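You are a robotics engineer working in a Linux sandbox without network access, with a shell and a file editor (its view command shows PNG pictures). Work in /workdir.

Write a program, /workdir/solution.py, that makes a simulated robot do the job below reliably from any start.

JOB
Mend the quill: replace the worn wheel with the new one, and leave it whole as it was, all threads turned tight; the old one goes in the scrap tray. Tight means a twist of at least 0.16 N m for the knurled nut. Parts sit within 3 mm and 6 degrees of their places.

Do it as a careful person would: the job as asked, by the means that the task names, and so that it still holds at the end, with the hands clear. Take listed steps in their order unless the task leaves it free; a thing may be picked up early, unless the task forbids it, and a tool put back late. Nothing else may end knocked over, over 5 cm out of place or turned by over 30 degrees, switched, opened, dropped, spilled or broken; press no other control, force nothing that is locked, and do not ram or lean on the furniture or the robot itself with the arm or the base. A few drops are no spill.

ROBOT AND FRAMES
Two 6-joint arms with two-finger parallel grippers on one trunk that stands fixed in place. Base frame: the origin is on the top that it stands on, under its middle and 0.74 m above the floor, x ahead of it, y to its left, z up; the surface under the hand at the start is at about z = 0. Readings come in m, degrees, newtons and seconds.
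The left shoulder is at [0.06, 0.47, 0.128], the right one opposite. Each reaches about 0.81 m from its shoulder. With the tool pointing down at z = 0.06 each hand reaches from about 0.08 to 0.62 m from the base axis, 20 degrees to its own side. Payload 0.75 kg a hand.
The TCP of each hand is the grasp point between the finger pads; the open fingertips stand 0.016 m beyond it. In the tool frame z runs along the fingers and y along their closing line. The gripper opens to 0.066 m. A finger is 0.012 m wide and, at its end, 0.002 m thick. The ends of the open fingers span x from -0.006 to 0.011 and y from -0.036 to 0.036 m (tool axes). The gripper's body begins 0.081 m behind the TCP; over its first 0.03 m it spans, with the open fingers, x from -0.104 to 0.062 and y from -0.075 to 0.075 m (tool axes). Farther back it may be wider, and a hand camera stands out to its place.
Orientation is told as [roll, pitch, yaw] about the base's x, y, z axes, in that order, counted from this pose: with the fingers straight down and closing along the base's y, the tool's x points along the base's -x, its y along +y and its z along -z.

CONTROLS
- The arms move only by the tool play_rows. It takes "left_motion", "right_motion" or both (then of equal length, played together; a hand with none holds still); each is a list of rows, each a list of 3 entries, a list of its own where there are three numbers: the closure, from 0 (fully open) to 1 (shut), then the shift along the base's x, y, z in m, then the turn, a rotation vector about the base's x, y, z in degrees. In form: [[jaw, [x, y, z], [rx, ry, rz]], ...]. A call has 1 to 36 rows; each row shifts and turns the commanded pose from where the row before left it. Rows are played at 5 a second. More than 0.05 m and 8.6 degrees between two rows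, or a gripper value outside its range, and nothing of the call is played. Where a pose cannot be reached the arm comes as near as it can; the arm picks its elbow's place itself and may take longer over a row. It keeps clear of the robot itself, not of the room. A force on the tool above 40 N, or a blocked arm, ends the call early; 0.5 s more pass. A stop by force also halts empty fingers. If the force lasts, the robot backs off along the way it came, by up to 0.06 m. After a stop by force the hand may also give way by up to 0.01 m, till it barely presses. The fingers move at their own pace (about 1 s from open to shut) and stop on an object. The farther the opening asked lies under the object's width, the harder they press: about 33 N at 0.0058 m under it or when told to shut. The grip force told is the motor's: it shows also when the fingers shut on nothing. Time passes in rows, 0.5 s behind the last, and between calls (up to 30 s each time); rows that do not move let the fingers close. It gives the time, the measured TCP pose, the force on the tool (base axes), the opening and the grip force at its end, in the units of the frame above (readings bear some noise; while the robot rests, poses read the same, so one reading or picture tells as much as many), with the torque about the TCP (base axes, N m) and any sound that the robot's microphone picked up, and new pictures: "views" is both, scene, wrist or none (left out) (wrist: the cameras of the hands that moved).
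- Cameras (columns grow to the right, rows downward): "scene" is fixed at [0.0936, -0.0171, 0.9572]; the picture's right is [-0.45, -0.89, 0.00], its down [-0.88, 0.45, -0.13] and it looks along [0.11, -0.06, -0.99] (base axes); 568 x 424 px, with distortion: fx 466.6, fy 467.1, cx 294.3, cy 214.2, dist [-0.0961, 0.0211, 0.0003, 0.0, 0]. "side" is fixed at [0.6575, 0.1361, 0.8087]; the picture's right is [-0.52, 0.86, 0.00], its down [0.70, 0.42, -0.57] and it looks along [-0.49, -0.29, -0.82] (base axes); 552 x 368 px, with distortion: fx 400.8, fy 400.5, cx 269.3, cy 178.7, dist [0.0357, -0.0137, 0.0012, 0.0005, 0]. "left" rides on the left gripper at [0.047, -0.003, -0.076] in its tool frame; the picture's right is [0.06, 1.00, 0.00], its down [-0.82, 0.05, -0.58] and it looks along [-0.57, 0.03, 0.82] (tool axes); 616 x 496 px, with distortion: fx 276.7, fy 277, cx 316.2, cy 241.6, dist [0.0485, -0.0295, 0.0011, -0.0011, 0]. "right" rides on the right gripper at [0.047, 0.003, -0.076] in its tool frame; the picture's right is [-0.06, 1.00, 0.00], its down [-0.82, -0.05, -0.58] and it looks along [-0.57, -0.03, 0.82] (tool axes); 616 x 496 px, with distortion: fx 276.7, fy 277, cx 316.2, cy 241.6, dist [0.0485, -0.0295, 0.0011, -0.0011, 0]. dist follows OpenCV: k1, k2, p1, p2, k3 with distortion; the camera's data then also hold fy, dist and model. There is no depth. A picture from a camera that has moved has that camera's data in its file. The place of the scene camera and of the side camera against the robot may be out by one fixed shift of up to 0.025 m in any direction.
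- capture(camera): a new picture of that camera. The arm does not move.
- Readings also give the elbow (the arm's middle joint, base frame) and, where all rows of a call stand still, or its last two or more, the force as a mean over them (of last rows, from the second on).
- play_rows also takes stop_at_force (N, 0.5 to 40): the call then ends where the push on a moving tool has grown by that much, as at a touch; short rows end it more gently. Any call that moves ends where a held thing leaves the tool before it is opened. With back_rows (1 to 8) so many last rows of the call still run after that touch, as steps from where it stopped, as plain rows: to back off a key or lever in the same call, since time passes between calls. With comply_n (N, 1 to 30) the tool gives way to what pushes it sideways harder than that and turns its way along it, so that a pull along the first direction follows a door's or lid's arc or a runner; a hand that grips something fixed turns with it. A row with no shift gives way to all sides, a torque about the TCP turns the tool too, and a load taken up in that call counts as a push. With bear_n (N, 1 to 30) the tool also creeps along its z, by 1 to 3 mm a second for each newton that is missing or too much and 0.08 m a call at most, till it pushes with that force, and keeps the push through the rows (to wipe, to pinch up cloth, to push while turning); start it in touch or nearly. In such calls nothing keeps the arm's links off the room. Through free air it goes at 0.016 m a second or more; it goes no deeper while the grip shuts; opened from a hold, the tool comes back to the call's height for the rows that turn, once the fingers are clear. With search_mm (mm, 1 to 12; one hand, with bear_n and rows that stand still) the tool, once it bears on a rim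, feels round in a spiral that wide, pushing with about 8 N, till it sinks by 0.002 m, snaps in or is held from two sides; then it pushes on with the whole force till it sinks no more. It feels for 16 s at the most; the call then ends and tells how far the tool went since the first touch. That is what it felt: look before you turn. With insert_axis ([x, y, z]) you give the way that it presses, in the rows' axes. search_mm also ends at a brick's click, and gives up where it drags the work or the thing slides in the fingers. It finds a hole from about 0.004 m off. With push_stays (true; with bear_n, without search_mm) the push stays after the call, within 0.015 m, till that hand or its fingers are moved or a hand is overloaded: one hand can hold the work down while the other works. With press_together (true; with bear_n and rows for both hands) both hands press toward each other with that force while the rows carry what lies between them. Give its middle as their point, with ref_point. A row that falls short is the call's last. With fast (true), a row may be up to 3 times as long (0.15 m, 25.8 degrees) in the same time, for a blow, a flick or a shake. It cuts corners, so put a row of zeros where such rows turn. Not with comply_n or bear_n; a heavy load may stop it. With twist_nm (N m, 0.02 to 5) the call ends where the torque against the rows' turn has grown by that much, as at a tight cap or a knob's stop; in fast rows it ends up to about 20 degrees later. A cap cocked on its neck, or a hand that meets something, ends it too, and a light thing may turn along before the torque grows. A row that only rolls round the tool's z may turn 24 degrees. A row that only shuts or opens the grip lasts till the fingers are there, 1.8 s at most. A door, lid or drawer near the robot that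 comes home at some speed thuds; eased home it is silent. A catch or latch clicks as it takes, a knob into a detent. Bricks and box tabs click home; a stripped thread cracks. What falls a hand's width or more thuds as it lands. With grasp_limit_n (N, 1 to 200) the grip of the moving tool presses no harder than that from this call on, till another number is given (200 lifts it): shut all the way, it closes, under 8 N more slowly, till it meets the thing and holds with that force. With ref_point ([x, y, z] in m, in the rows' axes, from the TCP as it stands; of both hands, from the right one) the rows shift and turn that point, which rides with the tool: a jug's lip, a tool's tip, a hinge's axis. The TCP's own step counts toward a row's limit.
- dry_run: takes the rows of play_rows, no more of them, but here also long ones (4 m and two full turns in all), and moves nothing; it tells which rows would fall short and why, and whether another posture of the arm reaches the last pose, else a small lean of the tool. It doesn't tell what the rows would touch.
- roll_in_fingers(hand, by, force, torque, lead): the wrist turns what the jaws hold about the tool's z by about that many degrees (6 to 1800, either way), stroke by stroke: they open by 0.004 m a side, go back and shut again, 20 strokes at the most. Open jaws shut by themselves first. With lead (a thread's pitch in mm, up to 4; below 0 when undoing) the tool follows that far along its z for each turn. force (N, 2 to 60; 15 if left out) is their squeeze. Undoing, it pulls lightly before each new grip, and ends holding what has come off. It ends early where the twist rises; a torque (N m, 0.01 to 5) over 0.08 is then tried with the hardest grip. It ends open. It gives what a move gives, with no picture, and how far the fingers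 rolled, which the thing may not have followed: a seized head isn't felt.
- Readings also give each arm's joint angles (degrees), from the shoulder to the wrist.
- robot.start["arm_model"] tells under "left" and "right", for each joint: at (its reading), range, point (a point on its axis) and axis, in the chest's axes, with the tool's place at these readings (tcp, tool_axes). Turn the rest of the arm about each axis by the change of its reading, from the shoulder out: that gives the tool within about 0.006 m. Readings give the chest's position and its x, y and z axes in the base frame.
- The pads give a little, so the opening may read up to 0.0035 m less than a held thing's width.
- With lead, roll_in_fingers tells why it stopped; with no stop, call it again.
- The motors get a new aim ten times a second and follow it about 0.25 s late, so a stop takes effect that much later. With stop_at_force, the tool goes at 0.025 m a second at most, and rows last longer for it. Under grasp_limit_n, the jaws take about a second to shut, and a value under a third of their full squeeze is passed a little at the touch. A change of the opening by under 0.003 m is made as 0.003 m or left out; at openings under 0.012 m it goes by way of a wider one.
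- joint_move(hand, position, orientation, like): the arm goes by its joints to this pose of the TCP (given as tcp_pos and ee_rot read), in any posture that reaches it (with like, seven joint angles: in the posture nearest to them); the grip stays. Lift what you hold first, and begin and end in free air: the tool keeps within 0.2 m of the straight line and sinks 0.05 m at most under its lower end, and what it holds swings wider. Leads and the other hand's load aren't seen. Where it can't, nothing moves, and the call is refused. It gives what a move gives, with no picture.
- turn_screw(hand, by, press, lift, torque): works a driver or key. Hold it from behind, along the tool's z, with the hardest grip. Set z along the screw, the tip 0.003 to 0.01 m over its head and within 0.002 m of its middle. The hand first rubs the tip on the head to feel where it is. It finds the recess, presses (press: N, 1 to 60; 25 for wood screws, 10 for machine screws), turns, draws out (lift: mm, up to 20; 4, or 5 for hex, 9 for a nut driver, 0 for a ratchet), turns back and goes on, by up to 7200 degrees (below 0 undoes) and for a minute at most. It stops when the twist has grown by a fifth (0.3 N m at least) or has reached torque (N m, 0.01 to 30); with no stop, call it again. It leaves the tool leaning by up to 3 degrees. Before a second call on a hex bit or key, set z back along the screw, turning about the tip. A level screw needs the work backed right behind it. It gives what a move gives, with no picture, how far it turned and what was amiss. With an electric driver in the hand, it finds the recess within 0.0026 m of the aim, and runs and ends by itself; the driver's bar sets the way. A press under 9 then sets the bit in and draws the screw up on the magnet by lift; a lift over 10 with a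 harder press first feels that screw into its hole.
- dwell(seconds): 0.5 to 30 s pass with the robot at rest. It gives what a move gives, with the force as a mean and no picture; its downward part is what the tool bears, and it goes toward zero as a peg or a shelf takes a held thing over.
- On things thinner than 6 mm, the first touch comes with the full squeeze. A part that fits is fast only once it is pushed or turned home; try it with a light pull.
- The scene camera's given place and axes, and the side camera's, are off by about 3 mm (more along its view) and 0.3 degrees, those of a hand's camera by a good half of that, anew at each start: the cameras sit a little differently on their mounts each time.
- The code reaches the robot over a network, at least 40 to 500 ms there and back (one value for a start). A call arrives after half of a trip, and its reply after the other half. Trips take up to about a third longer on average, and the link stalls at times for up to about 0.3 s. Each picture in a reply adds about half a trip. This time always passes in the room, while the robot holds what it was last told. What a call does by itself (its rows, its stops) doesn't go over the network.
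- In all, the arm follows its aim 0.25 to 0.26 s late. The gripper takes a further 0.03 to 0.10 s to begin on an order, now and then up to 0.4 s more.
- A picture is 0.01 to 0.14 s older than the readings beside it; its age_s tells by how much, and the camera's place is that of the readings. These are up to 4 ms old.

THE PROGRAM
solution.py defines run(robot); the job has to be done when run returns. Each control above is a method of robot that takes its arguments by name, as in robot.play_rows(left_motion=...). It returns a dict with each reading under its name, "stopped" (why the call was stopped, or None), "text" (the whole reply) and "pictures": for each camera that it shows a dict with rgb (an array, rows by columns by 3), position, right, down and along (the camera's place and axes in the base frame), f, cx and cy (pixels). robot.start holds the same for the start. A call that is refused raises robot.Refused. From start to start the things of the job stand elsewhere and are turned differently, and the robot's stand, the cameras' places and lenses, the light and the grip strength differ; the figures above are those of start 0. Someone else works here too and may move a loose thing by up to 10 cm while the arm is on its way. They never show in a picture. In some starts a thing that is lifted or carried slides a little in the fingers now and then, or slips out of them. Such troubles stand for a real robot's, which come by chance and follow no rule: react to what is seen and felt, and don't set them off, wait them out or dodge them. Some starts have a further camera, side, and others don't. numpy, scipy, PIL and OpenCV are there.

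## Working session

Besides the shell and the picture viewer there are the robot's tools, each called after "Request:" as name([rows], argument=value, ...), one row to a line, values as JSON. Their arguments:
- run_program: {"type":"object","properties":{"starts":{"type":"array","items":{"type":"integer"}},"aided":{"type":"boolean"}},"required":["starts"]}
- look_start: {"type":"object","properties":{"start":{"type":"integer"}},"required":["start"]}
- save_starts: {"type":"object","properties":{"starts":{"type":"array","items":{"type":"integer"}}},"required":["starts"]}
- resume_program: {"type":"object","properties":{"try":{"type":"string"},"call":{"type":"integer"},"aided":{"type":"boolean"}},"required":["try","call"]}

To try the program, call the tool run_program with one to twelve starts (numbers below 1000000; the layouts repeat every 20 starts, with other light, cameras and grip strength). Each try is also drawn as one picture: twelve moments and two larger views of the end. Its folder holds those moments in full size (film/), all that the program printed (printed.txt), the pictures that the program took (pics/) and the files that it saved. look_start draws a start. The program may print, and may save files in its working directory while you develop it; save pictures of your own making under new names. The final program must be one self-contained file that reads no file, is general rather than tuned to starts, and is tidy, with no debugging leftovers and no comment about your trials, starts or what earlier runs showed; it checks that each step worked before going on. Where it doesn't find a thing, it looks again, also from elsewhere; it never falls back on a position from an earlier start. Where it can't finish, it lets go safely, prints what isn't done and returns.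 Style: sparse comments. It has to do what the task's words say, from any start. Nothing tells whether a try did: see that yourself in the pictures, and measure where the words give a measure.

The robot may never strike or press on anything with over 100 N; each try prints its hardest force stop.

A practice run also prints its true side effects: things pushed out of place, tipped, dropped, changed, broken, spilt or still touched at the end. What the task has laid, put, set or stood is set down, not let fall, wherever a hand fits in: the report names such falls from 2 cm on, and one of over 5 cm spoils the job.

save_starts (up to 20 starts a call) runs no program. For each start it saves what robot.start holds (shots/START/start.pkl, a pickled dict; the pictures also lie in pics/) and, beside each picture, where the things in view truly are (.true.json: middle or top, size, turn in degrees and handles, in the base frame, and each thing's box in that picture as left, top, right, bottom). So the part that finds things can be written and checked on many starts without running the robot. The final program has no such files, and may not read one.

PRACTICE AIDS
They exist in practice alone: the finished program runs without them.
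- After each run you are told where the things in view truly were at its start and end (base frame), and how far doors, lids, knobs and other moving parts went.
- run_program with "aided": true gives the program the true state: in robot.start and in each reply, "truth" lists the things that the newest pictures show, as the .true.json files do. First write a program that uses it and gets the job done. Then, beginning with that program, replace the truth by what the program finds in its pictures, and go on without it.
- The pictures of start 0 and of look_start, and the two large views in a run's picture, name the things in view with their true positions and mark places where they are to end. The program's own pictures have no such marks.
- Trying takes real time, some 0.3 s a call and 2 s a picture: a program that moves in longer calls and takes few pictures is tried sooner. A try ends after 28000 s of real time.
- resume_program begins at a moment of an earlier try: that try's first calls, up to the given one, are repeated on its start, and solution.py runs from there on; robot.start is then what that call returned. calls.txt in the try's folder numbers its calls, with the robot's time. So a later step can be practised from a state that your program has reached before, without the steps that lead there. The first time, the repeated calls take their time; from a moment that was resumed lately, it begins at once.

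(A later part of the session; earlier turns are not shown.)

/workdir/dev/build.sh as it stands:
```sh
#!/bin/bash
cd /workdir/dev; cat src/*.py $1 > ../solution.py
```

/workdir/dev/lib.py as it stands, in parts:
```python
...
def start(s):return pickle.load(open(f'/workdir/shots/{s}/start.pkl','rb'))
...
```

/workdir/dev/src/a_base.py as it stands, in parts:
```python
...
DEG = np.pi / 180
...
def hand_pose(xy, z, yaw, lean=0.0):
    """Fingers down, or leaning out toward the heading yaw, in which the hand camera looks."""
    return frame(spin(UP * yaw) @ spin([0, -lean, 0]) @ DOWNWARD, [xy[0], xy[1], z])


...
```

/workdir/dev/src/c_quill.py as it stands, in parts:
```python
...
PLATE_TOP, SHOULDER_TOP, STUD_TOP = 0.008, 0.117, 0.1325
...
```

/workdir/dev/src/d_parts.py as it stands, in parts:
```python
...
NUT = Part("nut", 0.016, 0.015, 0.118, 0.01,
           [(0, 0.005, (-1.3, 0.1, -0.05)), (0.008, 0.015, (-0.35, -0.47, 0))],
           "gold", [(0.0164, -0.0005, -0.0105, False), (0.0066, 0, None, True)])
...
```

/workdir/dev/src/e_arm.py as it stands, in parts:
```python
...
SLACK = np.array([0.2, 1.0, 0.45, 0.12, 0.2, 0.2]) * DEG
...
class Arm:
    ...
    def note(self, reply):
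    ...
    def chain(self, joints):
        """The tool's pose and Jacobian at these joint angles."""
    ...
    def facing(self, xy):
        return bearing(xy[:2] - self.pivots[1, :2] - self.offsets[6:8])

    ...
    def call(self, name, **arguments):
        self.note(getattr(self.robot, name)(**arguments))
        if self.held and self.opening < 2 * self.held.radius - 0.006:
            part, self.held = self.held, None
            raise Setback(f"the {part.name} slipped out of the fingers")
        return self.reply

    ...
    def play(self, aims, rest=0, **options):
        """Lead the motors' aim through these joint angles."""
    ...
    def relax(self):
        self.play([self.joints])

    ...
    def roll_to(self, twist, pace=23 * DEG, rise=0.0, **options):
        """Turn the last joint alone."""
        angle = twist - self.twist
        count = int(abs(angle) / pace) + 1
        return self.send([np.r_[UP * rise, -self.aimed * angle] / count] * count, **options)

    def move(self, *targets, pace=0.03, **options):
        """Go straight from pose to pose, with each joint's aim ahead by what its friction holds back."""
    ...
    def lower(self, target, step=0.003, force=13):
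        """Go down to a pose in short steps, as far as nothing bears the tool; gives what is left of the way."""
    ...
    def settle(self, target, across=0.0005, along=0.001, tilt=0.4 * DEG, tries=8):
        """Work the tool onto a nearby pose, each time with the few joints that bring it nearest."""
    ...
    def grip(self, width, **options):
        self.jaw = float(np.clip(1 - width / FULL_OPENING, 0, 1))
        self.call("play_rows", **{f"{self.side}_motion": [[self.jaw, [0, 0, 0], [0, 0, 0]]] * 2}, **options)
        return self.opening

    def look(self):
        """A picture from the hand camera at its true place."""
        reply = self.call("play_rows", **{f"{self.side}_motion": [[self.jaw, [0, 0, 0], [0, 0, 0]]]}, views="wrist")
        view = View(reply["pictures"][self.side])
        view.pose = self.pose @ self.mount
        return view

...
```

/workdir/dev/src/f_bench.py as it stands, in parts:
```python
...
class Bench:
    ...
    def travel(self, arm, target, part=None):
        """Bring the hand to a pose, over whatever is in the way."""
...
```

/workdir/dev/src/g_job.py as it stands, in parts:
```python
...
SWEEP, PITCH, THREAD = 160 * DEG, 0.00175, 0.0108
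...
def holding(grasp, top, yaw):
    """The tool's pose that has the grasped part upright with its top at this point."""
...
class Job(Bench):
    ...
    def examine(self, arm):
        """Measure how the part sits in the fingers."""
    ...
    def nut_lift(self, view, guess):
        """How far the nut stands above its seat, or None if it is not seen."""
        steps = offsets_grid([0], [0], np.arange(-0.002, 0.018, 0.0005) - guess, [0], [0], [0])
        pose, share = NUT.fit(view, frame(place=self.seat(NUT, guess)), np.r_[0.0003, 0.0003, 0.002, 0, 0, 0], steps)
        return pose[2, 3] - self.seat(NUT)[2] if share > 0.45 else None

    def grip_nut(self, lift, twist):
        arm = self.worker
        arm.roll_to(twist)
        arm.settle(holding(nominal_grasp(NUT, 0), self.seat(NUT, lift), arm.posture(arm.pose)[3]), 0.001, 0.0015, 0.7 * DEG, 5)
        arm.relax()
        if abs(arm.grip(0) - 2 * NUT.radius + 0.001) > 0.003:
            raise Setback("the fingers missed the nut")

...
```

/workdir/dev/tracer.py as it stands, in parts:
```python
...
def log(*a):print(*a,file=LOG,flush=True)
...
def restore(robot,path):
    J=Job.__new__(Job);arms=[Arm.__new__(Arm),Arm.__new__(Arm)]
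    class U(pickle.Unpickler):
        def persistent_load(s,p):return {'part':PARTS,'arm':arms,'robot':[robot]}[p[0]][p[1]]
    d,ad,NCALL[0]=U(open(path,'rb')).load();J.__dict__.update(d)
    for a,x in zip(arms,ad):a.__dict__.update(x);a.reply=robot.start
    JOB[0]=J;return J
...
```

```bash
cd /workdir; tail -25 runs/009_start4/calls.txt | cut -c1-200; tail -45 runs/009_start4/trace.txt | cut -c1-260; ls runs/009_start4
```

```text
268 348.9 s play_rows
269 350.1 s play_rows
270 351.1 s play_rows
271 352.1 s play_rows
272 353.3 s play_rows
273 354.5 s play_rows
274 355.5 s play_rows
275 356.3 s play_rows
276 357.7 s play_rows
277 358.9 s play_rows
278 361.5 s play_rows
279 362.3 s play_rows
280 363.5 s play_rows
281 364.5 s play_rows
282 365.5 s play_rows
283 366.5 s play_rows
284 367.5 s play_rows
285 368.3 s play_rows
286 369.1 s play_rows
287 369.9 s play_rows
288 370.7 s play_rows
289 371.5 s play_rows
290 372.3 s play_rows
291 373.1 s play_rows
292 374.1 s play_rows
258 t338 l fit_on.slide_on.lower.move             tcp [ -0.1  -0.4 131.2] yaw -59 tilt [0.2 0.5] foot [  0.   -0.3 112.5] ax [-0.   0.1] F [  7.7 -13.    6.8] Tz -0.05 op 0.039 32.7 
259 t339 l fit_on.slide_on.lower.move             tcp [ -0.2  -0.2 127.1] yaw -59 tilt [0.4 0.5] foot [ -0.   -0.  108.5] ax [-0.2  0.1] F [-1.   3.4  2.3] Tz 0.0 op 0.039 33.0 
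260 t340 l fit_on.slide_on.lower.move             tcp [ -0.2  -0.3 126.8] yaw -59 tilt [0.3 0.4] foot [ -0.   -0.2 108.1] ax [-0.2  0.2] F [ 2.3 -3.7 16.4] Tz -0.14 op 0.039 32.7 
261 t341 l fit_on.release.grip                    tcp [  4.    2.1 127.1] yaw -59 tilt [0.6 0.5] F [ 1.9  2.2 12.1] Tz -0.13 op 0.0515 0.1 
262 t342 l fit_on.release.lift.move               tcp [  2.2  -0.5 151.3] yaw -59 tilt [0.4 0.6] F [-2.3  3.4 -6.6] Tz 0.01 op 0.0519 0.1 
=== checkpoint screw_on call 262
    stance [-75.   0.]
263 t343 l screw_on.fetch.pick.grip               tcp [  1.9  -1.  154.7] yaw -59 tilt [0.3 0.5] F [-2.3  4.5 -6.2] Tz 0.0 op 0.055 0.1 
264 t344 l fetch.pick.travel.move                 tcp [  0.2  -2.2 175.6] yaw -59 tilt [-0.3  0.1] F [-2.   2.4 -5.8] Tz 0.01 op 0.055 0.1 
265 t346 l fetch.pick.travel.move                 tcp [-152.7   55.7   95.5] yaw -75 tilt [ 0.1 -0.2] F [  4.  -12.4   0.4] Tz -0.01 op 0.055 0.0 
266 t347 l screw_on.fetch.pick.look               tcp [-153.1   55.8   95.5] yaw -75 tilt [ 0.1 -0.1] F [  3.9 -10.7  -1.2] Tz -0.02 op 0.055 0.1 
   truth [('new wh', [0.315, 0.05, 0.092], 0), ('wheel ', [0.315, 0.05, 0.113], 0), ('knurle', [0.165, 0.102, 0.008], 0), ('worn w', [0.302, -0.185, 0.02], 0), ('scrap ', [0.306, -0.182, 0.013], 0)]
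    notice nut True [0.171 0.101 0.015]
267 t348 l fetch.pick.travel.move                 tcp [-151.8   57.2   50. ] yaw -75 tilt [ 0.1 -0.6] F [ 0.1 -2.8  4.6] Tz -0.02 op 0.055 0.0 
268 t349 l screw_on.fetch.pick.look               tcp [-151.6   57.8   48.9] yaw -75 tilt [ 0.1 -0.6] F [ 0.6 -3.3  4.2] Tz -0.05 op 0.055 0.0 
   truth [('new wh', [0.315, 0.05, 0.092], 0), ('wheel ', [0.315, 0.05, 0.113], 0), ('knurle', [0.165, 0.102, 0.008], 0), ('worn w', [0.302, -0.185, 0.02], 0), ('scrap ', [0.306, -0.182, 0.013], 0)]
    notice nut True [0.17  0.101 0.015]
    fit nut moved [ 0.78 -1.62  1.33  0.    0.   -0.  ] share 0.93
269 t350 l fetch.pick.take.settle                 tcp [-153.9   56.4   37.6] yaw -75 tilt [-0.1  0.3] F [-1.7 10.4  1. ] Tz 0.04 op 0.055 0.1 
270 t351 l fetch.pick.take.settle                 tcp [-150.9   52.1   38.2] yaw -75 tilt [0.2 0.1] F [-3.6 11.  -0.1] Tz 0.02 op 0.055 0.0 
271 t352 l fetch.pick.take.settle                 tcp [-151.2   54.    38.6] yaw -75 tilt [0.  0.7] F [-1.3  5.3 -2.7] Tz 0.02 op 0.055 0.1 
272 t353 l pick.take.lower.move                   tcp [-150.6   53.6   33.2] yaw -75 tilt [-0.2 -0.1] F [-0.1 -1.9  4.8] Tz -0.02 op 0.055 0.1 
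273 t354 l pick.take.lower.move                   tcp [-150.9   54.    27.2] yaw -75 tilt [-0.2  0.1] F [ 1.8 -1.7  4.7] Tz -0.01 op 0.055 0.0 
274 t356 l pick.take.lower.move                   tcp [-151.5   53.5   22.9] yaw -75 tilt [ 0.3 -0. ] F [ 0.8 -1.5  4.7] Tz 0.04 op 0.055 0.1 
275 t356 l fetch.pick.take.relax                  tcp [-151.4   53.6   22.7] yaw -75 tilt [0.4 0. ] F [-0.2  1.6 -1.2] Tz -0.01 op 0.055 0.0 
276 t358 l fetch.pick.take.grip                   tcp [-151.5   53.4   22.9] yaw -75 tilt [0.5 0. ] F [ 0.7  1.9 -0.6] Tz -0.01 op 0.0308 32.7 
277 t359 l fetch.pick.lift.move                   tcp [-152.4   52.1   58.9] yaw -75 tilt [0.2 0.1] foot [-152.2   52.1   37.4] ax [ 0.3 -0. ] F [-1.1 -0.1 -8. ] Tz -0.01 op 0.0308 32.7 
=== checkpoint slide_on_nut call 277
278 t362 l screw_on.slide_on.travel.move          tcp [ -0.6  -3.8 171.2] yaw -60 tilt [0.2 0.2] foot [ -0.5  -3.7 149.7] ax [ 0.2 -0.1] F [ 1.2 -2.   2.5] Tz -0.05 op 0.0308 33.3 
279 t362 l screw_on.slide_on.examine.look         tcp [ -0.5  -3.8 170.9] yaw -60 tilt [0.2 0.2] foot [ -0.3  -3.7 149.4] ax [ 0.2 -0.1] F [-1.4  2.8  2.2] Tz -0.02 op 0.0308 33.0 
   truth [('new wh', [0.315, 0.05, 0.092], 0), ('wheel ', [0.315, 0.05, 0.113], 0), ('knurle', [0.315, 0.046, 0.156], 0), ('worn w', [0.302, -0.185, 0.02], 0), ('scrap ', [0.306, -0.182, 0.013], 0)]
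    fit nut moved [-0.25 -0.09 -0.05 -0.08 -0.98 -0.  ] share 0.81
280 t364 l screw_on.slide_on.settle               tcp [  0.6  -0.6 164.1] yaw -59 tilt [0.2 1. ] foot [  1.   -0.7 142.7] ax [-0.3 -0.1] F [ 1.7 -4.6  3.7] Tz -0.02 op 0.0308 33.0 
281 t364 l screw_on.slide_on.settle               tcp [  0.2  -0.4 161.6] yaw -59 tilt [0.2 1.2] foot [  0.5  -0.4 140.1] ax [-0.3 -0.2] F [-0.3  3.   0.7] Tz -0.02 op 0.0308 33.3 
282 t366 l screw_on.slide_on.lower.move           tcp [ -0.5   0.1 156.4] yaw -59 tilt [-0.   1.3] foot [ -0.2   0.1 134.9] ax [-0.1 -0.4] F [  6.4 -10.3   3.2] Tz 0.0 op 0.0308 33.1 
283 t366 l screw_on.slide_on.settle               tcp [ -0.9  -0.2 156. ] yaw -60 tilt [-0.1  1.2] foot [ -0.7  -0.2 134.5] ax [-0.  -0.2] F [-1.5  2.  -3.5] Tz 0.04 op 0.0308 32.3 
284 t368 l screw_on.slide_on.settle               tcp [ -0.4   0.  156.2] yaw -60 tilt [0.  1.3] foot [ -0.1   0.1 134.7] ax [-0.1 -0.3] F [ 4.3 -6.6  0.2] Tz 0.0 op 0.0308 33.2 
285 t368 l screw_on.slide_on.lower.move           tcp [ -0.9   0.5 151.5] yaw -59 tilt [-0.1  1.2] foot [ -0.6   0.5 130.1] ax [-0.  -0.2] F [  7.3 -11.7  -0.9] Tz -0.05 op 0.0312 32.6 
286 t369 l screw_on.slide_on.lower.move           tcp [ -0.9   0.5 151.4] yaw -59 tilt [0.1 0.9] foot [ -0.5   0.4 129.9] ax [-0.2  0. ] F [  7.7 -12.3   9. ] Tz -0.01 op 0.0308 33.0 
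287 t370 l screw_on.slide_on.lower.move           tcp [ -0.8   0.5 151.1] yaw -59 tilt [-0.2  0.6] foot [ -0.6   0.3 129.6] ax [0.1 0.4] F [ 0.4 -3.7 12. ] Tz 0.02 op 0.0308 32.7 
288 t371 l screw_on.slide_on.lower.move           tcp [ -0.9   0.7 151. ] yaw -59 tilt [-0.2  0.7] foot [ -0.7   0.5 129.5] ax [0.1 0.3] F [-8.4 13.3  2.7] Tz 0.02 op 0.0308 33.0 
289 t372 l screw_on.slide_on.lower.move           tcp [ -0.9   0.5 151. ] yaw -59 tilt [-0.2  0.8] foot [ -0.7   0.4 129.5] ax [0.1 0.2] F [-8.1 13.6  8.3] Tz 0.02 op 0.0308 32.9 
290 t372 l screw_on.slide_on.lower.move           tcp [ -0.6   0.6 150.8] yaw -59 tilt [-0.   0.9] foot [ -0.3   0.5 129.4] ax [-0.1  0.1] F [-10.4  17.1   8.5] Tz 0.01 op 0.0308 32.9 
291 t373 l screw_on.slide_on.lower.move           tcp [ -0.5   0.5 150.9] yaw -59 tilt [-0.   0.9] foot [ -0.3   0.4 129.4] ax [-0.1  0.1] F [-6.7 10.  13.8] Tz 0.0 op 0.0308 33.1 
292 t374 l screw_on.slide_on.lower.move           tcp [ -0.7   0.4 150.6] yaw -60 tilt [0.2 1. ] foot [ -0.3   0.3 129.1] ax [-0.2 -0. ] F [-4.1  5.5 22. ] Tz -0.03 op 0.0308 32.7 
calls.txt
ck_fit_on_fla.pkl
ck_fit_on_new.pkl
ck_scrap.pkl
ck_screw_on.pkl
ck_slide_on_fla.pkl
ck_slide_on_new.pkl
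ck_slide_on_nut.pkl
film
film.png
pics
printed.txt
shots.pkl
solution.py
trace.txt
```

View /workdir/start0/pics/000_scene.png

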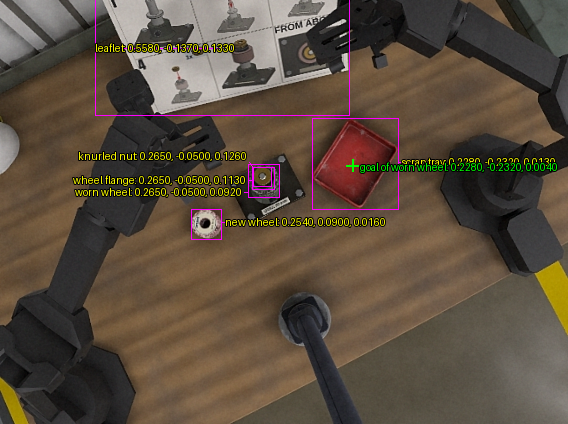

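```bash
cd /workdir/dev; cat > x.py <<'E'
def main(robot):
    J=restore(robot,'/workdir/runs/009_start4/ck_slide_on_nut.pkl')
    arm=J.worker;part=NUT;yaw=arm.facing(J.axis)+150*DEG
    def pose(foot):return holding(arm.grasp,np.r_[J.axis,foot+part.height],yaw)
    J.travel(arm,pose(STUD_TOP+.018))
    J.examine(arm)
    arm.settle(pose(STUD_TOP+.008),.001,.003)
    arm.lower(pose(STUD_TOP+.004),.006)
    arm.settle(pose(STUD_TOP+.003),.0003,.0015,.3*DEG)
    arm.lower(pose(STUD_TOP-.005),.002,force=8)
    gain=PITCH*SWEEP/np.pi
    arm.look()
    for t in (80,0,-80,-160):
        arm.roll_to(t*DEG,rise=-gain/4);arm.look()
    arm.held=None
    lift=THREAD
    for k in range(10):
        arm.relax()
        arm.grip(.044)
        l=J.nut_lift(arm.look(),max(lift-gain,0));log('lift',l);lift=l if l is not None else lift-gain
        J.grip_nut(max(lift,0),SWEEP)
        if lift>0.0025:
            arm.roll_to(-SWEEP,rise=-gain)
        else:
            for t in range(140,-161,-20):
                arm.roll_to(t*DEG,rise=-gain/16)
                if abs(arm.torque[2])>.4:break
            else:continue
            break
    arm.look()
    arm.relax();arm.grip(.044);log(J.nut_lift(arm.look(),0))
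E
./build.sh "tracer.py x.py"
```

```text
(no output)
```

Request:
resume_program(try="runs/009_start4", call=277, aided=true)

```text
start 4: the program crashed; ended at 512 s after 118 calls; force stops 6, the hardest at 67 N; side effects: none; picture: runs/010_start4/film.png
truly, at the start (base frame, m): new wheel middle [0.368, 0.286, 0.016], turned 178.0 degrees; wheel flange middle [0.315, 0.05, 0.113], turned -90.0 degrees; knurled nut middle [0.315, 0.05, 0.126], turned -90.0 degrees; worn wheel middle [0.315, 0.05, 0.092], turned -90.0 degrees; scrap tray top [0.305, -0.183, 0.004], turned -126.0 degrees; scrap tray middle [0.305, -0.183, 0.013], turned -126.0 degrees; leaflet middle [0.563, -0.033, 0.133], turned -102.0 degrees
truly, at the end (base frame, m): new wheel middle [0.315, 0.05, 0.092], turned 150.0 degrees; wheel flange middle [0.315, 0.05, 0.113], turned -175.0 degrees; knurled nut middle [0.315, 0.05, 0.126], turned -37.0 degrees; worn wheel middle [0.302, -0.185, 0.02], turned -107.0 degrees; scrap tray top [0.306, -0.182, 0.004], turned -126.0 degrees; scrap tray middle [0.306, -0.182, 0.013], turned -126.0 degrees; leaflet middle [0.563, -0.033, 0.133], turned -102.0 degrees; tape measure middle [0.69, -0.42, 0.033], turned -120.0 degrees
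Traceback (most recent call last):
  File "solution.py", line 1159, in run
    try:main(Rob(robot))
        ~~~~^^^^^^^^^^^^
  File "solution.py", line 1181, in main
    J.grip_nut(max(lift,0),SWEEP)
    ~~~~~~~~~~^^^^^^^^^^^^^^^^^^^
  File "solution.py", line 972, in grip_nut
    raise Setback("the fingers missed the nut")
<run_path>.Setback: the fingers missed the nut
```

```bash
cd /workdir; sed -e "s/('new wh[^)]*), ('wheel[^)]*), //; s/, ('worn.*//" runs/010_start4/trace.txt | grep -v 'settle' | cut -c1-240
```

```text
278 t364 l travel.move                            tcp [  2.   -3.8 172.5] yaw 91 tilt [-1.3  3.2] foot [  1.4  -2.6 151. ] ax [ 0.8 -3.1] F [ 1.7 -2.1  5.1] Tz -0.01 op 0.0308 32.5 
279 t365 l examine.look                           tcp [  2.1  -3.9 172.1] yaw 91 tilt [-1.3  3.2] foot [  1.5  -2.6 150.7] ax [ 0.8 -3.1] F [ 0.5 -3.1  4. ] Tz 0.01 op 0.0308 33.4 
   truth [('knurle', [0.317, 0.046, 0.158], 4)
    fit nut moved [-0.34  0.03 -0.16  0.03 -0.25 -0.  ] share 0.81
284 t370 l lower.move                             tcp [ -0.2   1.1 154. ] yaw 91 tilt [-0.5  0. ] foot [ -0.5   1.5 132.6] ax [-0.1 -0.2] F [  9.2 -16.9   5.6] Tz 0.02 op 0.0308 33.3 
293 t379 l lower.move                             tcp [ -1.   -1.9 155.4] yaw 90 tilt [-0.9 -0.4] foot [ -1.4  -1.6 134.1] ax [0.4 0.2] F [  6.7 -11.9   4.1] Tz -0.02 op 0.0308 33.0 
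294 t380 l lower.move                             tcp [ -0.9  -0.8 153.4] yaw 90 tilt [-0.8 -0.2] foot [ -1.3  -0.4 132.1] ax [0.2 0. ] F [  7.8 -12.7   3.1] Tz 0.0 op 0.0308 33.6 
295 t380 l lower.move                             tcp [ -0.6  -0.4 150.9] yaw 91 tilt [-0.7 -0.3] foot [ -0.9  -0.1 129.5] ax [0.1 0.1] F [  6.8 -14.8   5.5] Tz -0.05 op 0.0308 33.0 
296 t381 l lower.move                             tcp [ -0.7  -0.4 150.7] yaw 91 tilt [-0.6 -0.4] foot [ -1.   -0.2 129.3] ax [0.  0.2] F [ 5.3 -9.6 11.2] Tz -0.07 op 0.0308 33.1 
297 t382 l look                                   tcp [ -0.7  -0.4 150.7] yaw 91 tilt [-0.6 -0.4] foot [ -1.   -0.1 129.3] ax [0.  0.2] F [ 4.2 -9.4 11.3] Tz -0.1 op 0.0308 32.2 
   truth [('knurle', [0.315, 0.05, 0.136], 0)
298 t383 l roll_to                                tcp [ -2.4  -0.1 150.3] yaw 23 tilt [-0.4 -0.5] foot [ -2.1   0.  128.9] ax [0. 1.] F [ 0.2 -3.3 12.3] Tz 0.09 op 0.0308 32.5 
299 t384 l look                                   tcp [ -2.4  -0.1 150.3] yaw 23 tilt [-0.3 -0.5] foot [ -2.1   0.  128.9] ax [-0.   0.9] F [ 0.8 -4.1 10.8] Tz 0.05 op 0.0308 33.0 
   truth [('knurle', [0.315, 0.05, 0.136], 0)
300 t386 l roll_to                                tcp [ -0.9   1.3 149.7] yaw -58 tilt [-1.  -0.6] foot [ -1.    0.8 128.3] ax [1.4 1. ] F [-3.   1.6  6.9] Tz 0.04 op 0.0308 32.7 
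301 t386 l look                                   tcp [ -0.9   1.3 149.7] yaw -58 tilt [-1.  -0.6] foot [ -1.    0.7 128.3] ax [1.3 1. ] F [-4.1  1.9  6.1] Tz 0.03 op 0.0308 33.3 
   truth [('knurle', [0.315, 0.05, 0.136], 0)
302 t388 l roll_to                                tcp [  0.7   2.2 149.1] yaw -137 tilt [-1.3 -0.6] foot [ -0.    1.6 127.7] ax [1.8 0.3] F [-10.   14.6  -4.7] Tz 0.02 op 0.0308 33.5 
303 t389 l look                                   tcp [  0.7   2.2 149. ] yaw -137 tilt [-1.4 -0.6] foot [ -0.1   1.6 127.7] ax [1.9 0.3] F [-10.2  14.   -4.2] Tz 0.07 op 0.0308 33.2 
   truth [('knurle', [0.315, 0.05, 0.135], 0)
304 t390 l roll_to                                tcp [  0.3   0.3 149.1] yaw -216 tilt [-0.9 -0. ] foot [ -0.4   0.5 127.7] ax [ 0.7 -0.5] F [-4.9  5.  -2.4] Tz 0.05 op 0.0308 33.3 
305 t391 l look                                   tcp [  0.3   0.3 149.1] yaw -217 tilt [-0.8 -0.1] foot [ -0.4   0.5 127.7] ax [ 0.6 -0.4] F [-5.5  6.  -0.6] Tz 0.11 op 0.0308 32.8 
   truth [('knurle', [0.315, 0.05, 0.135], 0)
306 t392 l relax                                  tcp [  0.3   0.2 149.2] yaw -217 tilt [-0.7  0. ] F [ 6.5 -8.6  5. ] Tz 0.05 op 0.0308 33.0 
307 t393 l grip                                   tcp [  1.2  -0.1 149. ] yaw -217 tilt [-0.5 -0.1] F [ 4.4 -6.8  1.8] Tz 0.01 op 0.0441 0.0 
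308 t394 l look                                   tcp [  1.2  -0.  149. ] yaw -217 tilt [-0.5 -0.1] F [ 4.2 -5.7  2.3] Tz -0.03 op 0.0441 0.0 
   truth [('knurle', [0.315, 0.05, 0.135], 0)
    fit nut moved [-0.47  0.67  2.34 -0.    0.    0.  ] share 0.76
lift 0.011580320620910634
309 t397 l grip_nut.roll_to                       tcp [  1.8   0.1 148.1] yaw 102 tilt [-0.2 -0.2] F [ 1.7 -2.3  0.2] Tz -0.01 op 0.0441 0.0 
313 t401 l grip_nut.relax                         tcp [  0.    0.1 150. ] yaw 102 tilt [0.1 0.5] F [ 0.6 -0.4  0. ] Tz -0.07 op 0.0441 0.0 
314 t402 l grip_nut.grip                          tcp [ -0.7  -0.2 149.9] yaw 102 tilt [-0.1  0.4] F [-0.1 -1.2  0.5] Tz 0.02 op 0.0308 33.1 
315 t406 l roll_to                                tcp [  0.1  -0.1 148.5] yaw -217 tilt [-0.3  0.1] F [-6.4 10.1 -3.9] Tz 0.04 op 0.0308 32.5 
316 t406 l relax                                  tcp [  0.1  -0.  148.5] yaw -217 tilt [-0.4  0.1] F [-7.   9.8 -3.1] Tz 0.1 op 0.0308 32.9 
317 t408 l grip                                   tcp [ -0.7   1.5 149.4] yaw -218 tilt [-0.6  0.5] F [-4.1  8.  -2.8] Tz 0.0 op 0.0441 0.1 
318 t408 l look                                   tcp [ -0.7   1.4 149.5] yaw -218 tilt [-0.5  0.4] F [-4.4  7.1 -2.8] Tz 0.03 op 0.0441 0.0 
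   truth [('knurle', [0.315, 0.05, 0.133], 0)
    fit nut moved [-0.53  0.66 -0.17 -0.    0.    0.  ] share 0.79
lift 0.009852625929920394
319 t412 l grip_nut.roll_to                       tcp [ -0.5   1.5 147.1] yaw 102 tilt [-0.1  0.6] F [-5.7  8.3 -4.8] Tz 0.0 op 0.0441 0.1 
323 t416 l grip_nut.relax                         tcp [  0.2   0.1 148.2] yaw 102 tilt [0.1 0.3] F [ 2.5 -4.2  2.2] Tz -0.02 op 0.0441 0.0 
324 t417 l grip_nut.grip                          tcp [ -0.9  -0.6 148.2] yaw 102 tilt [0.1 0.2] F [ 1.3 -0.7  0. ] Tz 0.01 op 0.0308 32.9 
325 t421 l roll_to                                tcp [  0.2   0.4 146.5] yaw -217 tilt [-0.2  0.1] F [-4.7  6.8 -0.7] Tz 0.08 op 0.0308 33.1 
326 t421 l relax                                  tcp [  0.2   0.4 146.5] yaw -218 tilt [-0.2  0.1] F [-2.2  3.3 -0.3] Tz 0.08 op 0.0308 33.1 
327 t423 l grip                                   tcp [ -0.5   1.3 147.4] yaw -218 tilt [-0.4  0.5] F [-6.6  9.7 -4.7] Tz 0.01 op 0.0441 0.0 
328 t424 l look                                   tcp [ -0.4   1.2 147.6] yaw -218 tilt [-0.4  0.5] F [-5.8  9.3 -4. ] Tz 0.02 op 0.0441 0.1 
   truth [('knurle', [0.315, 0.05, 0.132], 0)
    fit nut moved [ 0.23  0.    1.22  0.   -0.   -0.  ] share 0.74
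lift 0.009518902379519745
329 t427 l grip_nut.roll_to                       tcp [  0.4   1.8 145.6] yaw 102 tilt [0.  0.7] F [-5.2  9.  -5.2] Tz 0.02 op 0.0441 0.0 
332 t430 l grip_nut.relax                         tcp [ -0.   -0.9 147.7] yaw 102 tilt [0.1 0.1] F [ 2.4 -2.1  0.7] Tz -0.01 op 0.0441 0.1 
333 t431 l grip_nut.grip                          tcp [ -0.3  -1.  147.6] yaw 102 tilt [-0. -0.] F [ 1.4 -2.   0.9] Tz -0.01 op 0.0312 33.1 
334 t435 l roll_to                                tcp [  0.5  -0.2 146.4] yaw -217 tilt [-0.3  0.1] F [-6.4 10.6 -2.3] Tz 0.04 op 0.0312 32.9 
335 t436 l relax                                  tcp [  0.6  -0.1 146.4] yaw -217 tilt [-0.3  0.1] F [-5.3  9.6 -2.5] Tz 0.06 op 0.0312 33.0 
336 t437 l grip                                   tcp [ -0.7  -0.6 146.3] yaw -217 tilt [-0.4  0.1] F [-4.3  8.  -4.3] Tz 0.03 op 0.0441 0.1 
337 t438 l look                                   tcp [ -0.7  -0.7 146.5] yaw -217 tilt [-0.4  0.1] F [-4.3  6.5 -4.1] Tz 0.03 op 0.0441 0.1 
   truth [('knurle', [0.315, 0.05, 0.13], 0)
    fit nut moved [ 0.17 -0.14 -0.    0.    0.   -0.  ] share 0.69
lift 0.007960836018814199
338 t441 l grip_nut.roll_to                       tcp [ -1.2  -1.1 145.9] yaw 101 tilt [-0.2  0.2] F [-5.9  9.4 -5.4] Tz 0.03 op 0.0441 0.0 
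344 t447 l grip_nut.relax                         tcp [  0.2  -0.2 147. ] yaw 101 tilt [-0.3  0.1] F [ 3.9 -5.1  0.4] Tz 0.0 op 0.0441 0.1 
345 t448 l grip_nut.grip                          tcp [ -0.8   0.8 147.1] yaw 101 tilt [-0.6  0.3] F [ 3.4 -5.8  3.9] Tz -0.06 op 0.0308 32.9 
346 t451 l roll_to                                tcp [ -0.8   0.8 145.5] yaw -217 tilt [-1.   0.2] F [-2.8  4.1 -0.1] Tz 0.05 op 0.0308 32.4 
347 t452 l relax                                  tcp [ -0.7   0.7 145.5] yaw -217 tilt [-0.9  0.2] F [0.4 0.7 0.3] Tz 0.12 op 0.0308 33.5 
348 t453 l grip                                   tcp [ -0.9   0.3 145.9] yaw -217 tilt [-0.9  0.2] F [-4.7  8.3 -4.7] Tz 0.0 op 0.0437 0.1 
349 t454 l look                                   tcp [ -0.6   0.3 146.4] yaw -217 tilt [-0.9  0.2] F [-5.   8.1 -4.7] Tz 0.01 op 0.0437 0.1 
   truth [('knurle', [0.315, 0.05, 0.129], 0)
    fit nut moved [-0.84  0.93 -1.49 -0.    0.    0.  ] share 0.74
lift 0.004912815635095574
350 t458 l grip_nut.roll_to                       tcp [ -0.5   0.6 143.7] yaw 102 tilt [-0.4  0.3] F [-3.9  6.7 -6. ] Tz -0.03 op 0.0437 0.0 
351 t459 l grip_nut.relax                         tcp [ -0.2   0.5 144.9] yaw 102 tilt [-0.4  0.2] F [-0.3  3.  -3.4] Tz -0.01 op 0.0437 0.1 
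352 t460 l grip_nut.grip                          tcp [ -0.5   0.2 144.9] yaw 102 tilt [-0.5  0.2] F [-2.   2.8 -0.9] Tz 0.04 op 0.0308 33.5 
353 t463 l roll_to                                tcp [ -0.3   0.5 143.8] yaw -217 tilt [-0.7 -0. ] F [-3.5  7.3 -5.7] Tz 0.04 op 0.0308 32.9 
354 t464 l relax                                  tcp [ -0.3   0.5 143.9] yaw -217 tilt [-0.7  0.1] F [-7.5 12.7 -9.7] Tz 0.11 op 0.0308 32.8 
355 t465 l grip                                   tcp [ -0.6   0.1 144.4] yaw -217 tilt [-0.9  0.1] F [-1.5  4.4 -3.8] Tz 0.04 op 0.0441 0.1 
356 t466 l look                                   tcp [ -0.6   0.  144.6] yaw -217 tilt [-0.9  0.1] F [-1.8  3.6 -3.8] Tz 0.01 op 0.0441 0.1 
   truth [('knurle', [0.315, 0.05, 0.127], 0)
    fit nut moved [-0.97  0.78 -0.   -0.    0.    0.  ] share 0.86
lift 0.0033526891227824707
357 t470 l grip_nut.roll_to                       tcp [ -1.3  -0.3 143.2] yaw 101 tilt [-0.7  0.1] F [-3.   4.5 -5.7] Tz 0.02 op 0.0441 0.1 
359 t471 l grip_nut.relax                         tcp [  0.2   0.1 143.1] yaw 102 tilt [-0.1  0.3] F [ 5.2 -7.1  1.7] Tz -0.01 op 0.0441 0.1 
360 t473 l grip_nut.grip                          tcp [ -0.4  -0.4 143.4] yaw 102 tilt [-0.1  0.1] F [-1.3  1.8  0.8] Tz -0.02 op 0.0308 33.0 
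361 t476 l roll_to                                tcp [  0.9  -0.1 144.5] yaw -216 tilt [-0.3 -0.1] F [-3.1  4.  -0.8] Tz 0.47 op 0.0312 32.6 
362 t477 l relax                                  tcp [  0.9  -0.3 144.5] yaw -216 tilt [-0.3 -0.1] F [-0.4  3.   0. ] Tz 0.34 op 0.0308 33.5 
363 t478 l grip                                   tcp [  0.8  -0.1 144.6] yaw -218 tilt [-0.1  0. ] F [ 1.6 -1.1 -0.6] Tz 0.03 op 0.0441 0.0 
364 t479 l look                                   tcp [  0.7  -0.1 144.7] yaw -218 tilt [-0.1  0. ] F [ 1.6 -1.8 -0.6] Tz 0.07 op 0.0441 0.1 
   truth [('knurle', [0.315, 0.05, 0.126], 0)
    fit nut moved [-1.24  0.84  0.37 -0.    0.    0.  ] share 0.81
lift 0.0021686731960979255
365 t482 l grip_nut.roll_to                       tcp [  0.1   1.5 141.8] yaw 101 tilt [-0.   0.5] F [-4.7  7.2 -5.7] Tz -0.02 op 0.0441 0.1 
367 t484 l grip_nut.relax                         tcp [  0.6  -0.1 142.5] yaw 102 tilt [-0.   0.1] F [-3.3  4.7 -5.3] Tz -0.01 op 0.0441 0.2 
368 t485 l grip_nut.grip                          tcp [ -0.6  -0.5 142.9] yaw 102 tilt [-0.1  0.2] F [-6.   8.7 -2.6] Tz 0.0 op 0.0308 32.8 
369 t486 l roll_to                                tcp [ -1.4  -4.  142.5] yaw 84 tilt [ 0.1 -0.6] F [ 3.8 -8.8  1.6] Tz 0.16 op 0.0304 32.9 
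370 t487 l roll_to                                tcp [ -6.3  -9.2 142.8] yaw 62 tilt [ 0.  -1.4] F [  4.4 -16.3   4.6] Tz 0.31 op 0.0261 33.5 
371 t488 l roll_to                                tcp [-17.3 -11.9 143.7] yaw 39 tilt [-1.  -1.4] F [ 3.1 -5.6  2.6] Tz -0.02 op 0.0 25.8 stopped in row 1 (left hand): the held thing left the tool; the commanded pose is now the measured one
372 t489 l roll_to                                tcp [-17.8 -12.  143.8] yaw 21 tilt [-1.  -1.2] F [-3.8  4.2 -3.4] Tz 0.02 op 0.0 25.5 
373 t490 l roll_to                                tcp [-17.8 -10.9 146.8] yaw 0 tilt [-0.7 -0.6] F [-7.3 11.9 -4.3] Tz 0.06 op 0.0 25.5 
374 t491 l roll_to                                tcp [-17.1 -11.  146.8] yaw -19 tilt [-0.3 -0.4] F [-1.2  2.4 -0.4] Tz 0.0 op 0.0 25.4 
375 t492 l roll_to                                tcp [-16.  -11.3 147.9] yaw -40 tilt [ 0.  -0.3] F [-4.1  7.  -0.9] Tz 0.03 op 0.0 25.8 
376 t492 l roll_to                                tcp [-15.8 -11.6 147.9] yaw -60 tilt [ 0.4 -0.1] F [-0.6  3.5  1.8] Tz 0.01 op 0.0 26.0 
377 t493 l roll_to                                tcp [-17.5 -13.1 145.7] yaw -80 tilt [ 0.6 -0.4] F [ 2.9 -5.9  5. ] Tz 0.05 op 0.0 26.2 
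378 t494 l roll_to                                tcp [-20.5 -13.7 144.5] yaw -101 tilt [ 0.8 -0.3] F [ 2.9 -9.4 11.5] Tz 0.08 op 0.0 25.9 
379 t495 l roll_to                                tcp [-22.4 -15.1 143.1] yaw -121 tilt [ 0.9 -0.8] F [  2.2 -12.    8.8] Tz 0.03 op 0.0 25.5 
380 t496 l roll_to                                tcp [-22.  -15.5 140. ] yaw -141 tilt [ 1.1 -1.1] F [  3.4 -13.6   4.4] Tz 0.03 op 0.0 25.9 
381 t496 l roll_to                                tcp [-23.6 -15.4 138.9] yaw -161 tilt [ 0.7 -1.4] F [  1.6 -11.3   5.9] Tz 0.09 op 0.0 25.4 
382 t497 l roll_to                                tcp [-24.2 -15.7 138.4] yaw -181 tilt [ 0.6 -1.7] F [  1.5 -11.1   3.1] Tz 0.09 op 0.0 25.4 
383 t498 l roll_to                                tcp [-21.5 -14.9 138.5] yaw -201 tilt [ 0.3 -2. ] F [ 1.2 -8.2  1.9] Tz -0.03 op 0.0 26.0 
384 t499 l roll_to                                tcp [-19.1 -13.9 137.6] yaw -220 tilt [ 0.2 -2.1] F [ 1.1 -4.7 -1.2] Tz 0.03 op 0.0 25.3 
385 t500 l relax                                  tcp [-19.1 -13.8 137.7] yaw -221 tilt [ 0.3 -2.1] F [ 0.2 -4.9 -1.7] Tz 0.05 op 0.0 26.1 
386 t501 l grip                                   tcp [-34.8 -27.6 139.7] yaw -224 tilt [-0.5 -4.3] F [ -5.7 -16.2  -4.1] Tz -0.36 op 0.0417 0.1 
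387 t502 l look                                   tcp [-34.9 -27.5 139.8] yaw -224 tilt [-0.6 -4.2] F [ -4.8 -16.4  -5.1] Tz -0.38 op 0.0417 0.0 
   truth [('knurle', [0.315, 0.05, 0.126], 0)
    fit nut moved [0.29 0.45 2.03 0.   0.   0.  ] share 0.47
lift 0.002639032309954159
388 t504 l grip_nut.roll_to                       tcp [ -9.2 -32.5 146.9] yaw -63 tilt [ 3.1 -4.9] F [ 3.4 -4.9  2. ] Tz -0.01 op 0.0441 0.1 stopped in row 9 (left hand): the force on the tool passed its limit at 67 N (the readings are from
394 t510 l grip_nut.relax                         tcp [ -9.8 -29.4 147.1] yaw -69 tilt [ 1.5 -5.4] F [ 1.1 -3.1  0.2] Tz -0.06 op 0.0441 0.1  stops so far=6, the hardest at 67 N
395 t512 l grip_nut.grip                          tcp [ -8.2 -28.2 147.4] yaw -69 tilt [ 1.7 -5.3] F [-2.5  5.4 -3.5] Tz -0.01 op 0.0 25.9  stops so far=6, the hardest at 67 N
```

```bash
cd /workdir/dev; grep -h 'stopped in' ../runs/010_start4/trace.txt | cut -c150-900 | head -3; cat > x.py <<'E'
def main(robot):
    J=restore(robot,'/workdir/runs/009_start4/ck_slide_on_nut.pkl')
    arm=J.worker;arm.jaw=1.0;arm.held=None
    arm.note(robot.start)
    log(robot.start['text'])
    for k in range(2):
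        arm.call('play_rows',left_motion=[[1.0,[0,0,-.00004],[0,0,-9*.95]]]*36,twist_nm=.15)
        log(arm.reply['text'])
        for i in range(2):arm.call('dwell',seconds=1)
        if arm.reply: break
    arm.call('play_rows',left_motion=[[1.0,[0,0,0],[0,0,-1]]]*30,twist_nm=.25)
    log(arm.reply['text'])
    for i in range(2):arm.call('dwell',seconds=1)
    arm.grip(.044)
    arm.look()
E
./build.sh "tracer.py x.py"; grep -n '^36[01] ' ../runs/010_start4/calls.txt
```

```text
row 1 (left hand): the held thing left the tool; the commanded pose is now the measured one
in row 9 (left hand): the force on the tool passed its limit at 67 N (the readings are from after the stop); the commanded pose is now the measured one stops so far=1, the hardest at 67 N
n row 2 (left hand): the force on the tool passed its limit at 54 N (the readings are from after the stop); the commanded pose is now the measured one stops so far=2, the hardest at 67 N
360:360 472.7 s play_rows
361:361 476.1 s play_rows
```

Request:
resume_program(try="runs/010_start4", call=360, aided=true)

```text
start 4: the program ran to its end; ended at 494 s after 8 calls; force stops 0; side effects: none; picture: runs/011_start4/film.png
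truly, at the start (base frame, m): new wheel middle [0.368, 0.286, 0.016], turned 178.0 degrees; wheel flange middle [0.315, 0.05, 0.113], turned -90.0 degrees; knurled nut middle [0.315, 0.05, 0.126], turned -90.0 degrees; worn wheel middle [0.315, 0.05, 0.092], turned -90.0 degrees; scrap tray top [0.305, -0.183, 0.004], turned -126.0 degrees; scrap tray middle [0.305, -0.183, 0.013], turned -126.0 degrees; leaflet middle [0.563, -0.033, 0.133], turned -102.0 degrees
truly, at the end (base frame, m): new wheel middle [0.315, 0.05, 0.092], turned 150.0 degrees; wheel flange middle [0.315, 0.05, 0.113], turned -175.0 degrees; knurled nut middle [0.315, 0.05, 0.126], turned -28.0 degrees; worn wheel middle [0.302, -0.185, 0.02], turned -107.0 degrees; scrap tray top [0.306, -0.182, 0.004], turned -126.0 degrees; leaflet middle [0.563, -0.033, 0.133], turned -102.0 degrees; scrap tray middle [0.306, -0.182, 0.013], turned -126.0 degrees; tape measure middle [0.69, -0.42, 0.033], turned -120.0 degrees
```

```bash
cd /workdir; cut -c1-330 runs/011_start4/trace.txt | grep -v '^right\|^chest\|elbow'; tail -9 runs/011_start4/calls.txt
```

```text
time_s: 472.7
left_tcp_pos: [0.3095, 0.0425, 0.1438]
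left_ee_rot: [2.6, 3.3, 102.0]
left_force: [-0.6, 2.3, 0.1]
left_mean force: [-0.26, 0.17, -0.14]
left_wrist_torque: [0.0, -0.07, -0.02]
left_opening: 0.0308
left_finger_force: 33.4
left_joint angles: [58.3, 26.7, 0.0, 68.3, 3.6, 82.7, 159.8]
left joints allow a turn about the tool's z of: [330.0, -10.0]
278 t482 l                                        tcp [ -2.3  -0.7 143.2] yaw -154 tilt [5.8 6.3] F [ -6.6  11.5 -10.4] Tz -0.22 op 0.0312 32.7 stopped in row 32 (left hand): the torque grew by the amount asked; the commanded pose is now the measured one
time_s: 482.0
left_tcp_pos: [0.3068, 0.0429, 0.1415]
left_ee_rot: [-0.8, 4.5, -154.8]
left_force: [-6.6, 11.5, -10.4]
left_wrist_torque: [-0.5, -0.05, -0.22]
left_opening: 0.0312
left_finger_force: 32.7
left_joint angles: [61.9, 28.6, 0.0, 65.8, -4.6, 86.2, -92.6]
left joints allow a turn about the tool's z of: [80.0, -260.0]
stopped in row 32 (left hand): the torque grew by the amount asked; the commanded pose is now the measured one
279 t484 l                                        tcp [ -2.2  -0.6 143.1] yaw -154 tilt [6.  6.4] F [-4.6 12.2 -9.1] Tz -0.23 op 0.0312 32.8 
280 t485 l                                        tcp [ -2.2  -0.7 143.1] yaw -153 tilt [6.  6.4] F [-5.6 10.3 -8.2] Tz -0.24 op 0.0312 32.8 
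281 t489 l                                        tcp [ -2.3  -0.7 143.1] yaw -159 tilt [5.9 6.4] F [ 1.5 -3.6  4.4] Tz -0.14 op 0.0312 33.0 stopped in row 9 (left hand): the torque grew by the amount asked; the commanded pose is now the measured one
time_s: 489.2
left_tcp_pos: [0.3068, 0.0429, 0.1414]
left_ee_rot: [-1.3, 4.5, -160.0]
left_force: [1.5, -3.6, 4.4]
left_wrist_torque: [-0.03, -0.01, -0.14]
left_opening: 0.0312
left_finger_force: 33.0
left_joint angles: [61.9, 28.7, 0.0, 65.6, -4.7, 86.4, -97.8]
left joints allow a turn about the tool's z of: [70.0, -270.0]
stopped in row 9 (left hand): the torque grew by the amount asked; the commanded pose is now the measured one
282 t491 l                                        tcp [ -2.3  -0.7 143.1] yaw -159 tilt [5.9 6.4] F [ 1.4 -4.5  2.7] Tz -0.07 op 0.0312 32.7 
283 t492 l                                        tcp [ -2.3  -0.7 143.1] yaw -159 tilt [5.9 6.4] F [ 2.  -3.3  1.9] Tz -0.07 op 0.0312 32.9 
284 t494 l grip                                   tcp [ -2.3  -0.6 143.1] yaw -159 tilt [5.9 6.4] F [ 1.7 -3.5  1.9] Tz -0.01 op 0.0441 0.1 
285 t494 l look                                   tcp [ -2.3  -0.6 143. ] yaw -159 tilt [5.9 6.4] F [ 2.  -3.3  0.4] Tz 0.01 op 0.0441 0.1 
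   truth [('new wh', [0.315, 0.05, 0.092], 0), ('wheel ', [0.315, 0.05, 0.113], 0), ('knurle', [0.315, 0.05, 0.126], 0), ('worn w', [0.302, -0.185, 0.02], 0), ('scrap ', [0.306, -0.182, 0.013], 0)]
360 472.7 s play_rows
361 482.0 s play_rows
362 483.6 s dwell
363 485.2 s dwell
364 489.2 s play_rows
365 490.7 s dwell
366 492.3 s dwell
367 493.5 s play_rows
368 494.3 s play_rows
```

```bash
cd /workdir/dev
cat > x.py <<'E'
def main(robot):
    J=Job(robot);JOB[0]=J;rng=np.random.default_rng(0);D=[]
    for arm in J.arms:
        s=np.sign(arm.pivots[1,1])
        for xy,z in (((.3,.2*s),.25),((.27,.08*s),.2),((.25,.25*s),.14)):
            xy=np.array(xy);arm.move(hand_pose(xy,z,arm.facing(xy)));base=arm.joints.copy()
            for i in range(28):
                ch=rng.normal(size=6)*np.array([.4,.5,.5,.4,.4,.5])*DEG*(rng.random(6)<.7)-(arm.joints-base)*.2*(rng.random(6)<.5)
                b=(arm.joints.copy(),arm.lag.copy(),np.r_[arm.force,arm.torque]);aim=arm.joints+ch+np.sign(ch)*SLACK
                arm.play([aim],rest=1);mid=(arm.joints.copy(),np.r_[arm.force,arm.torque])
                if i%4==0:arm.call('dwell',seconds=1)
                D.append(dict(side=arm.side,q0=b[0],lag0=b[1],w0=b[2],aim=aim,ch=ch,q1=mid[0],w1=mid[1],q2=arm.joints.copy(),w2=np.r_[arm.force,arm.torque],J0=arm.chain(b[0])[1],J1=arm.chain(mid[0])[1],i=i))
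        arm.move(hand_pose((.35,.45*s),.25,0))
    pickle.dump(D,open('fric.pkl','wb'))
E
./build.sh "tracer.py x.py"
```

```text
(no output)
```

Request:
run_program(starts=[4,5], aided=true)

```text
start 4: the program ran to its end; ended at 249 s after 218 calls; force stops 0; side effects: none; picture: runs/012_start4/film.png
truly, at the start (base frame, m): new wheel middle [0.368, 0.286, 0.016], turned 178.0 degrees; wheel flange middle [0.315, 0.05, 0.113], turned -90.0 degrees; knurled nut middle [0.315, 0.05, 0.126], turned -90.0 degrees; worn wheel middle [0.315, 0.05, 0.092], turned -90.0 degrees; scrap tray top [0.305, -0.183, 0.004], turned -126.0 degrees; scrap tray middle [0.305, -0.183, 0.013], turned -126.0 degrees; leaflet middle [0.563, -0.033, 0.133], turned -102.0 degrees
truly, at the end (base frame, m): new wheel middle [0.368, 0.286, 0.016], turned 178.0 degrees; wheel flange middle [0.315, 0.05, 0.113], turned -90.0 degrees; knurled nut middle [0.315, 0.05, 0.126], turned -90.0 degrees; worn wheel middle [0.315, 0.05, 0.092], turned -90.0 degrees; scrap tray top [0.305, -0.183, 0.004], turned -126.0 degrees; scrap tray middle [0.305, -0.183, 0.013], turned -126.0 degrees; dust mask middle [0.67, 0.54, 0.032], turned -65.0 degrees; tape measure middle [0.69, -0.42, 0.033], turned -120.0 degrees

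start 5: the program ran to its end; ended at 245 s after 218 calls; force stops 0; side effects: none; picture: runs/012_start5/film.png
truly, at the start (base frame, m): new wheel middle [0.361, 0.223, 0.016], turned 133.0 degrees; wheel flange middle [0.315, 0.05, 0.113], turned -90.0 degrees; knurled nut middle [0.315, 0.05, 0.126], turned -90.0 degrees; worn wheel middle [0.315, 0.05, 0.092], turned -90.0 degrees; scrap tray top [0.233, -0.161, 0.004], turned -100.0 degrees; scrap tray middle [0.233, -0.161, 0.013], turned -100.0 degrees; leaflet middle [0.611, 0.047, 0.133], turned -96.0 degrees
truly, at the end (base frame, m): new wheel middle [0.361, 0.223, 0.016], turned 133.0 degrees; wheel flange middle [0.315, 0.05, 0.113], turned -90.0 degrees; knurled nut middle [0.315, 0.05, 0.126], turned -90.0 degrees; worn wheel middle [0.315, 0.05, 0.092], turned -90.0 degrees; scrap tray top [0.233, -0.161, 0.004], turned -100.0 degrees; dust mask middle [0.67, 0.54, 0.032], turned -65.0 degrees; scrap tray middle [0.233, -0.161, 0.013], turned -100.0 degrees; tape measure middle [0.69, -0.42, 0.033], turned -120.0 degrees
```

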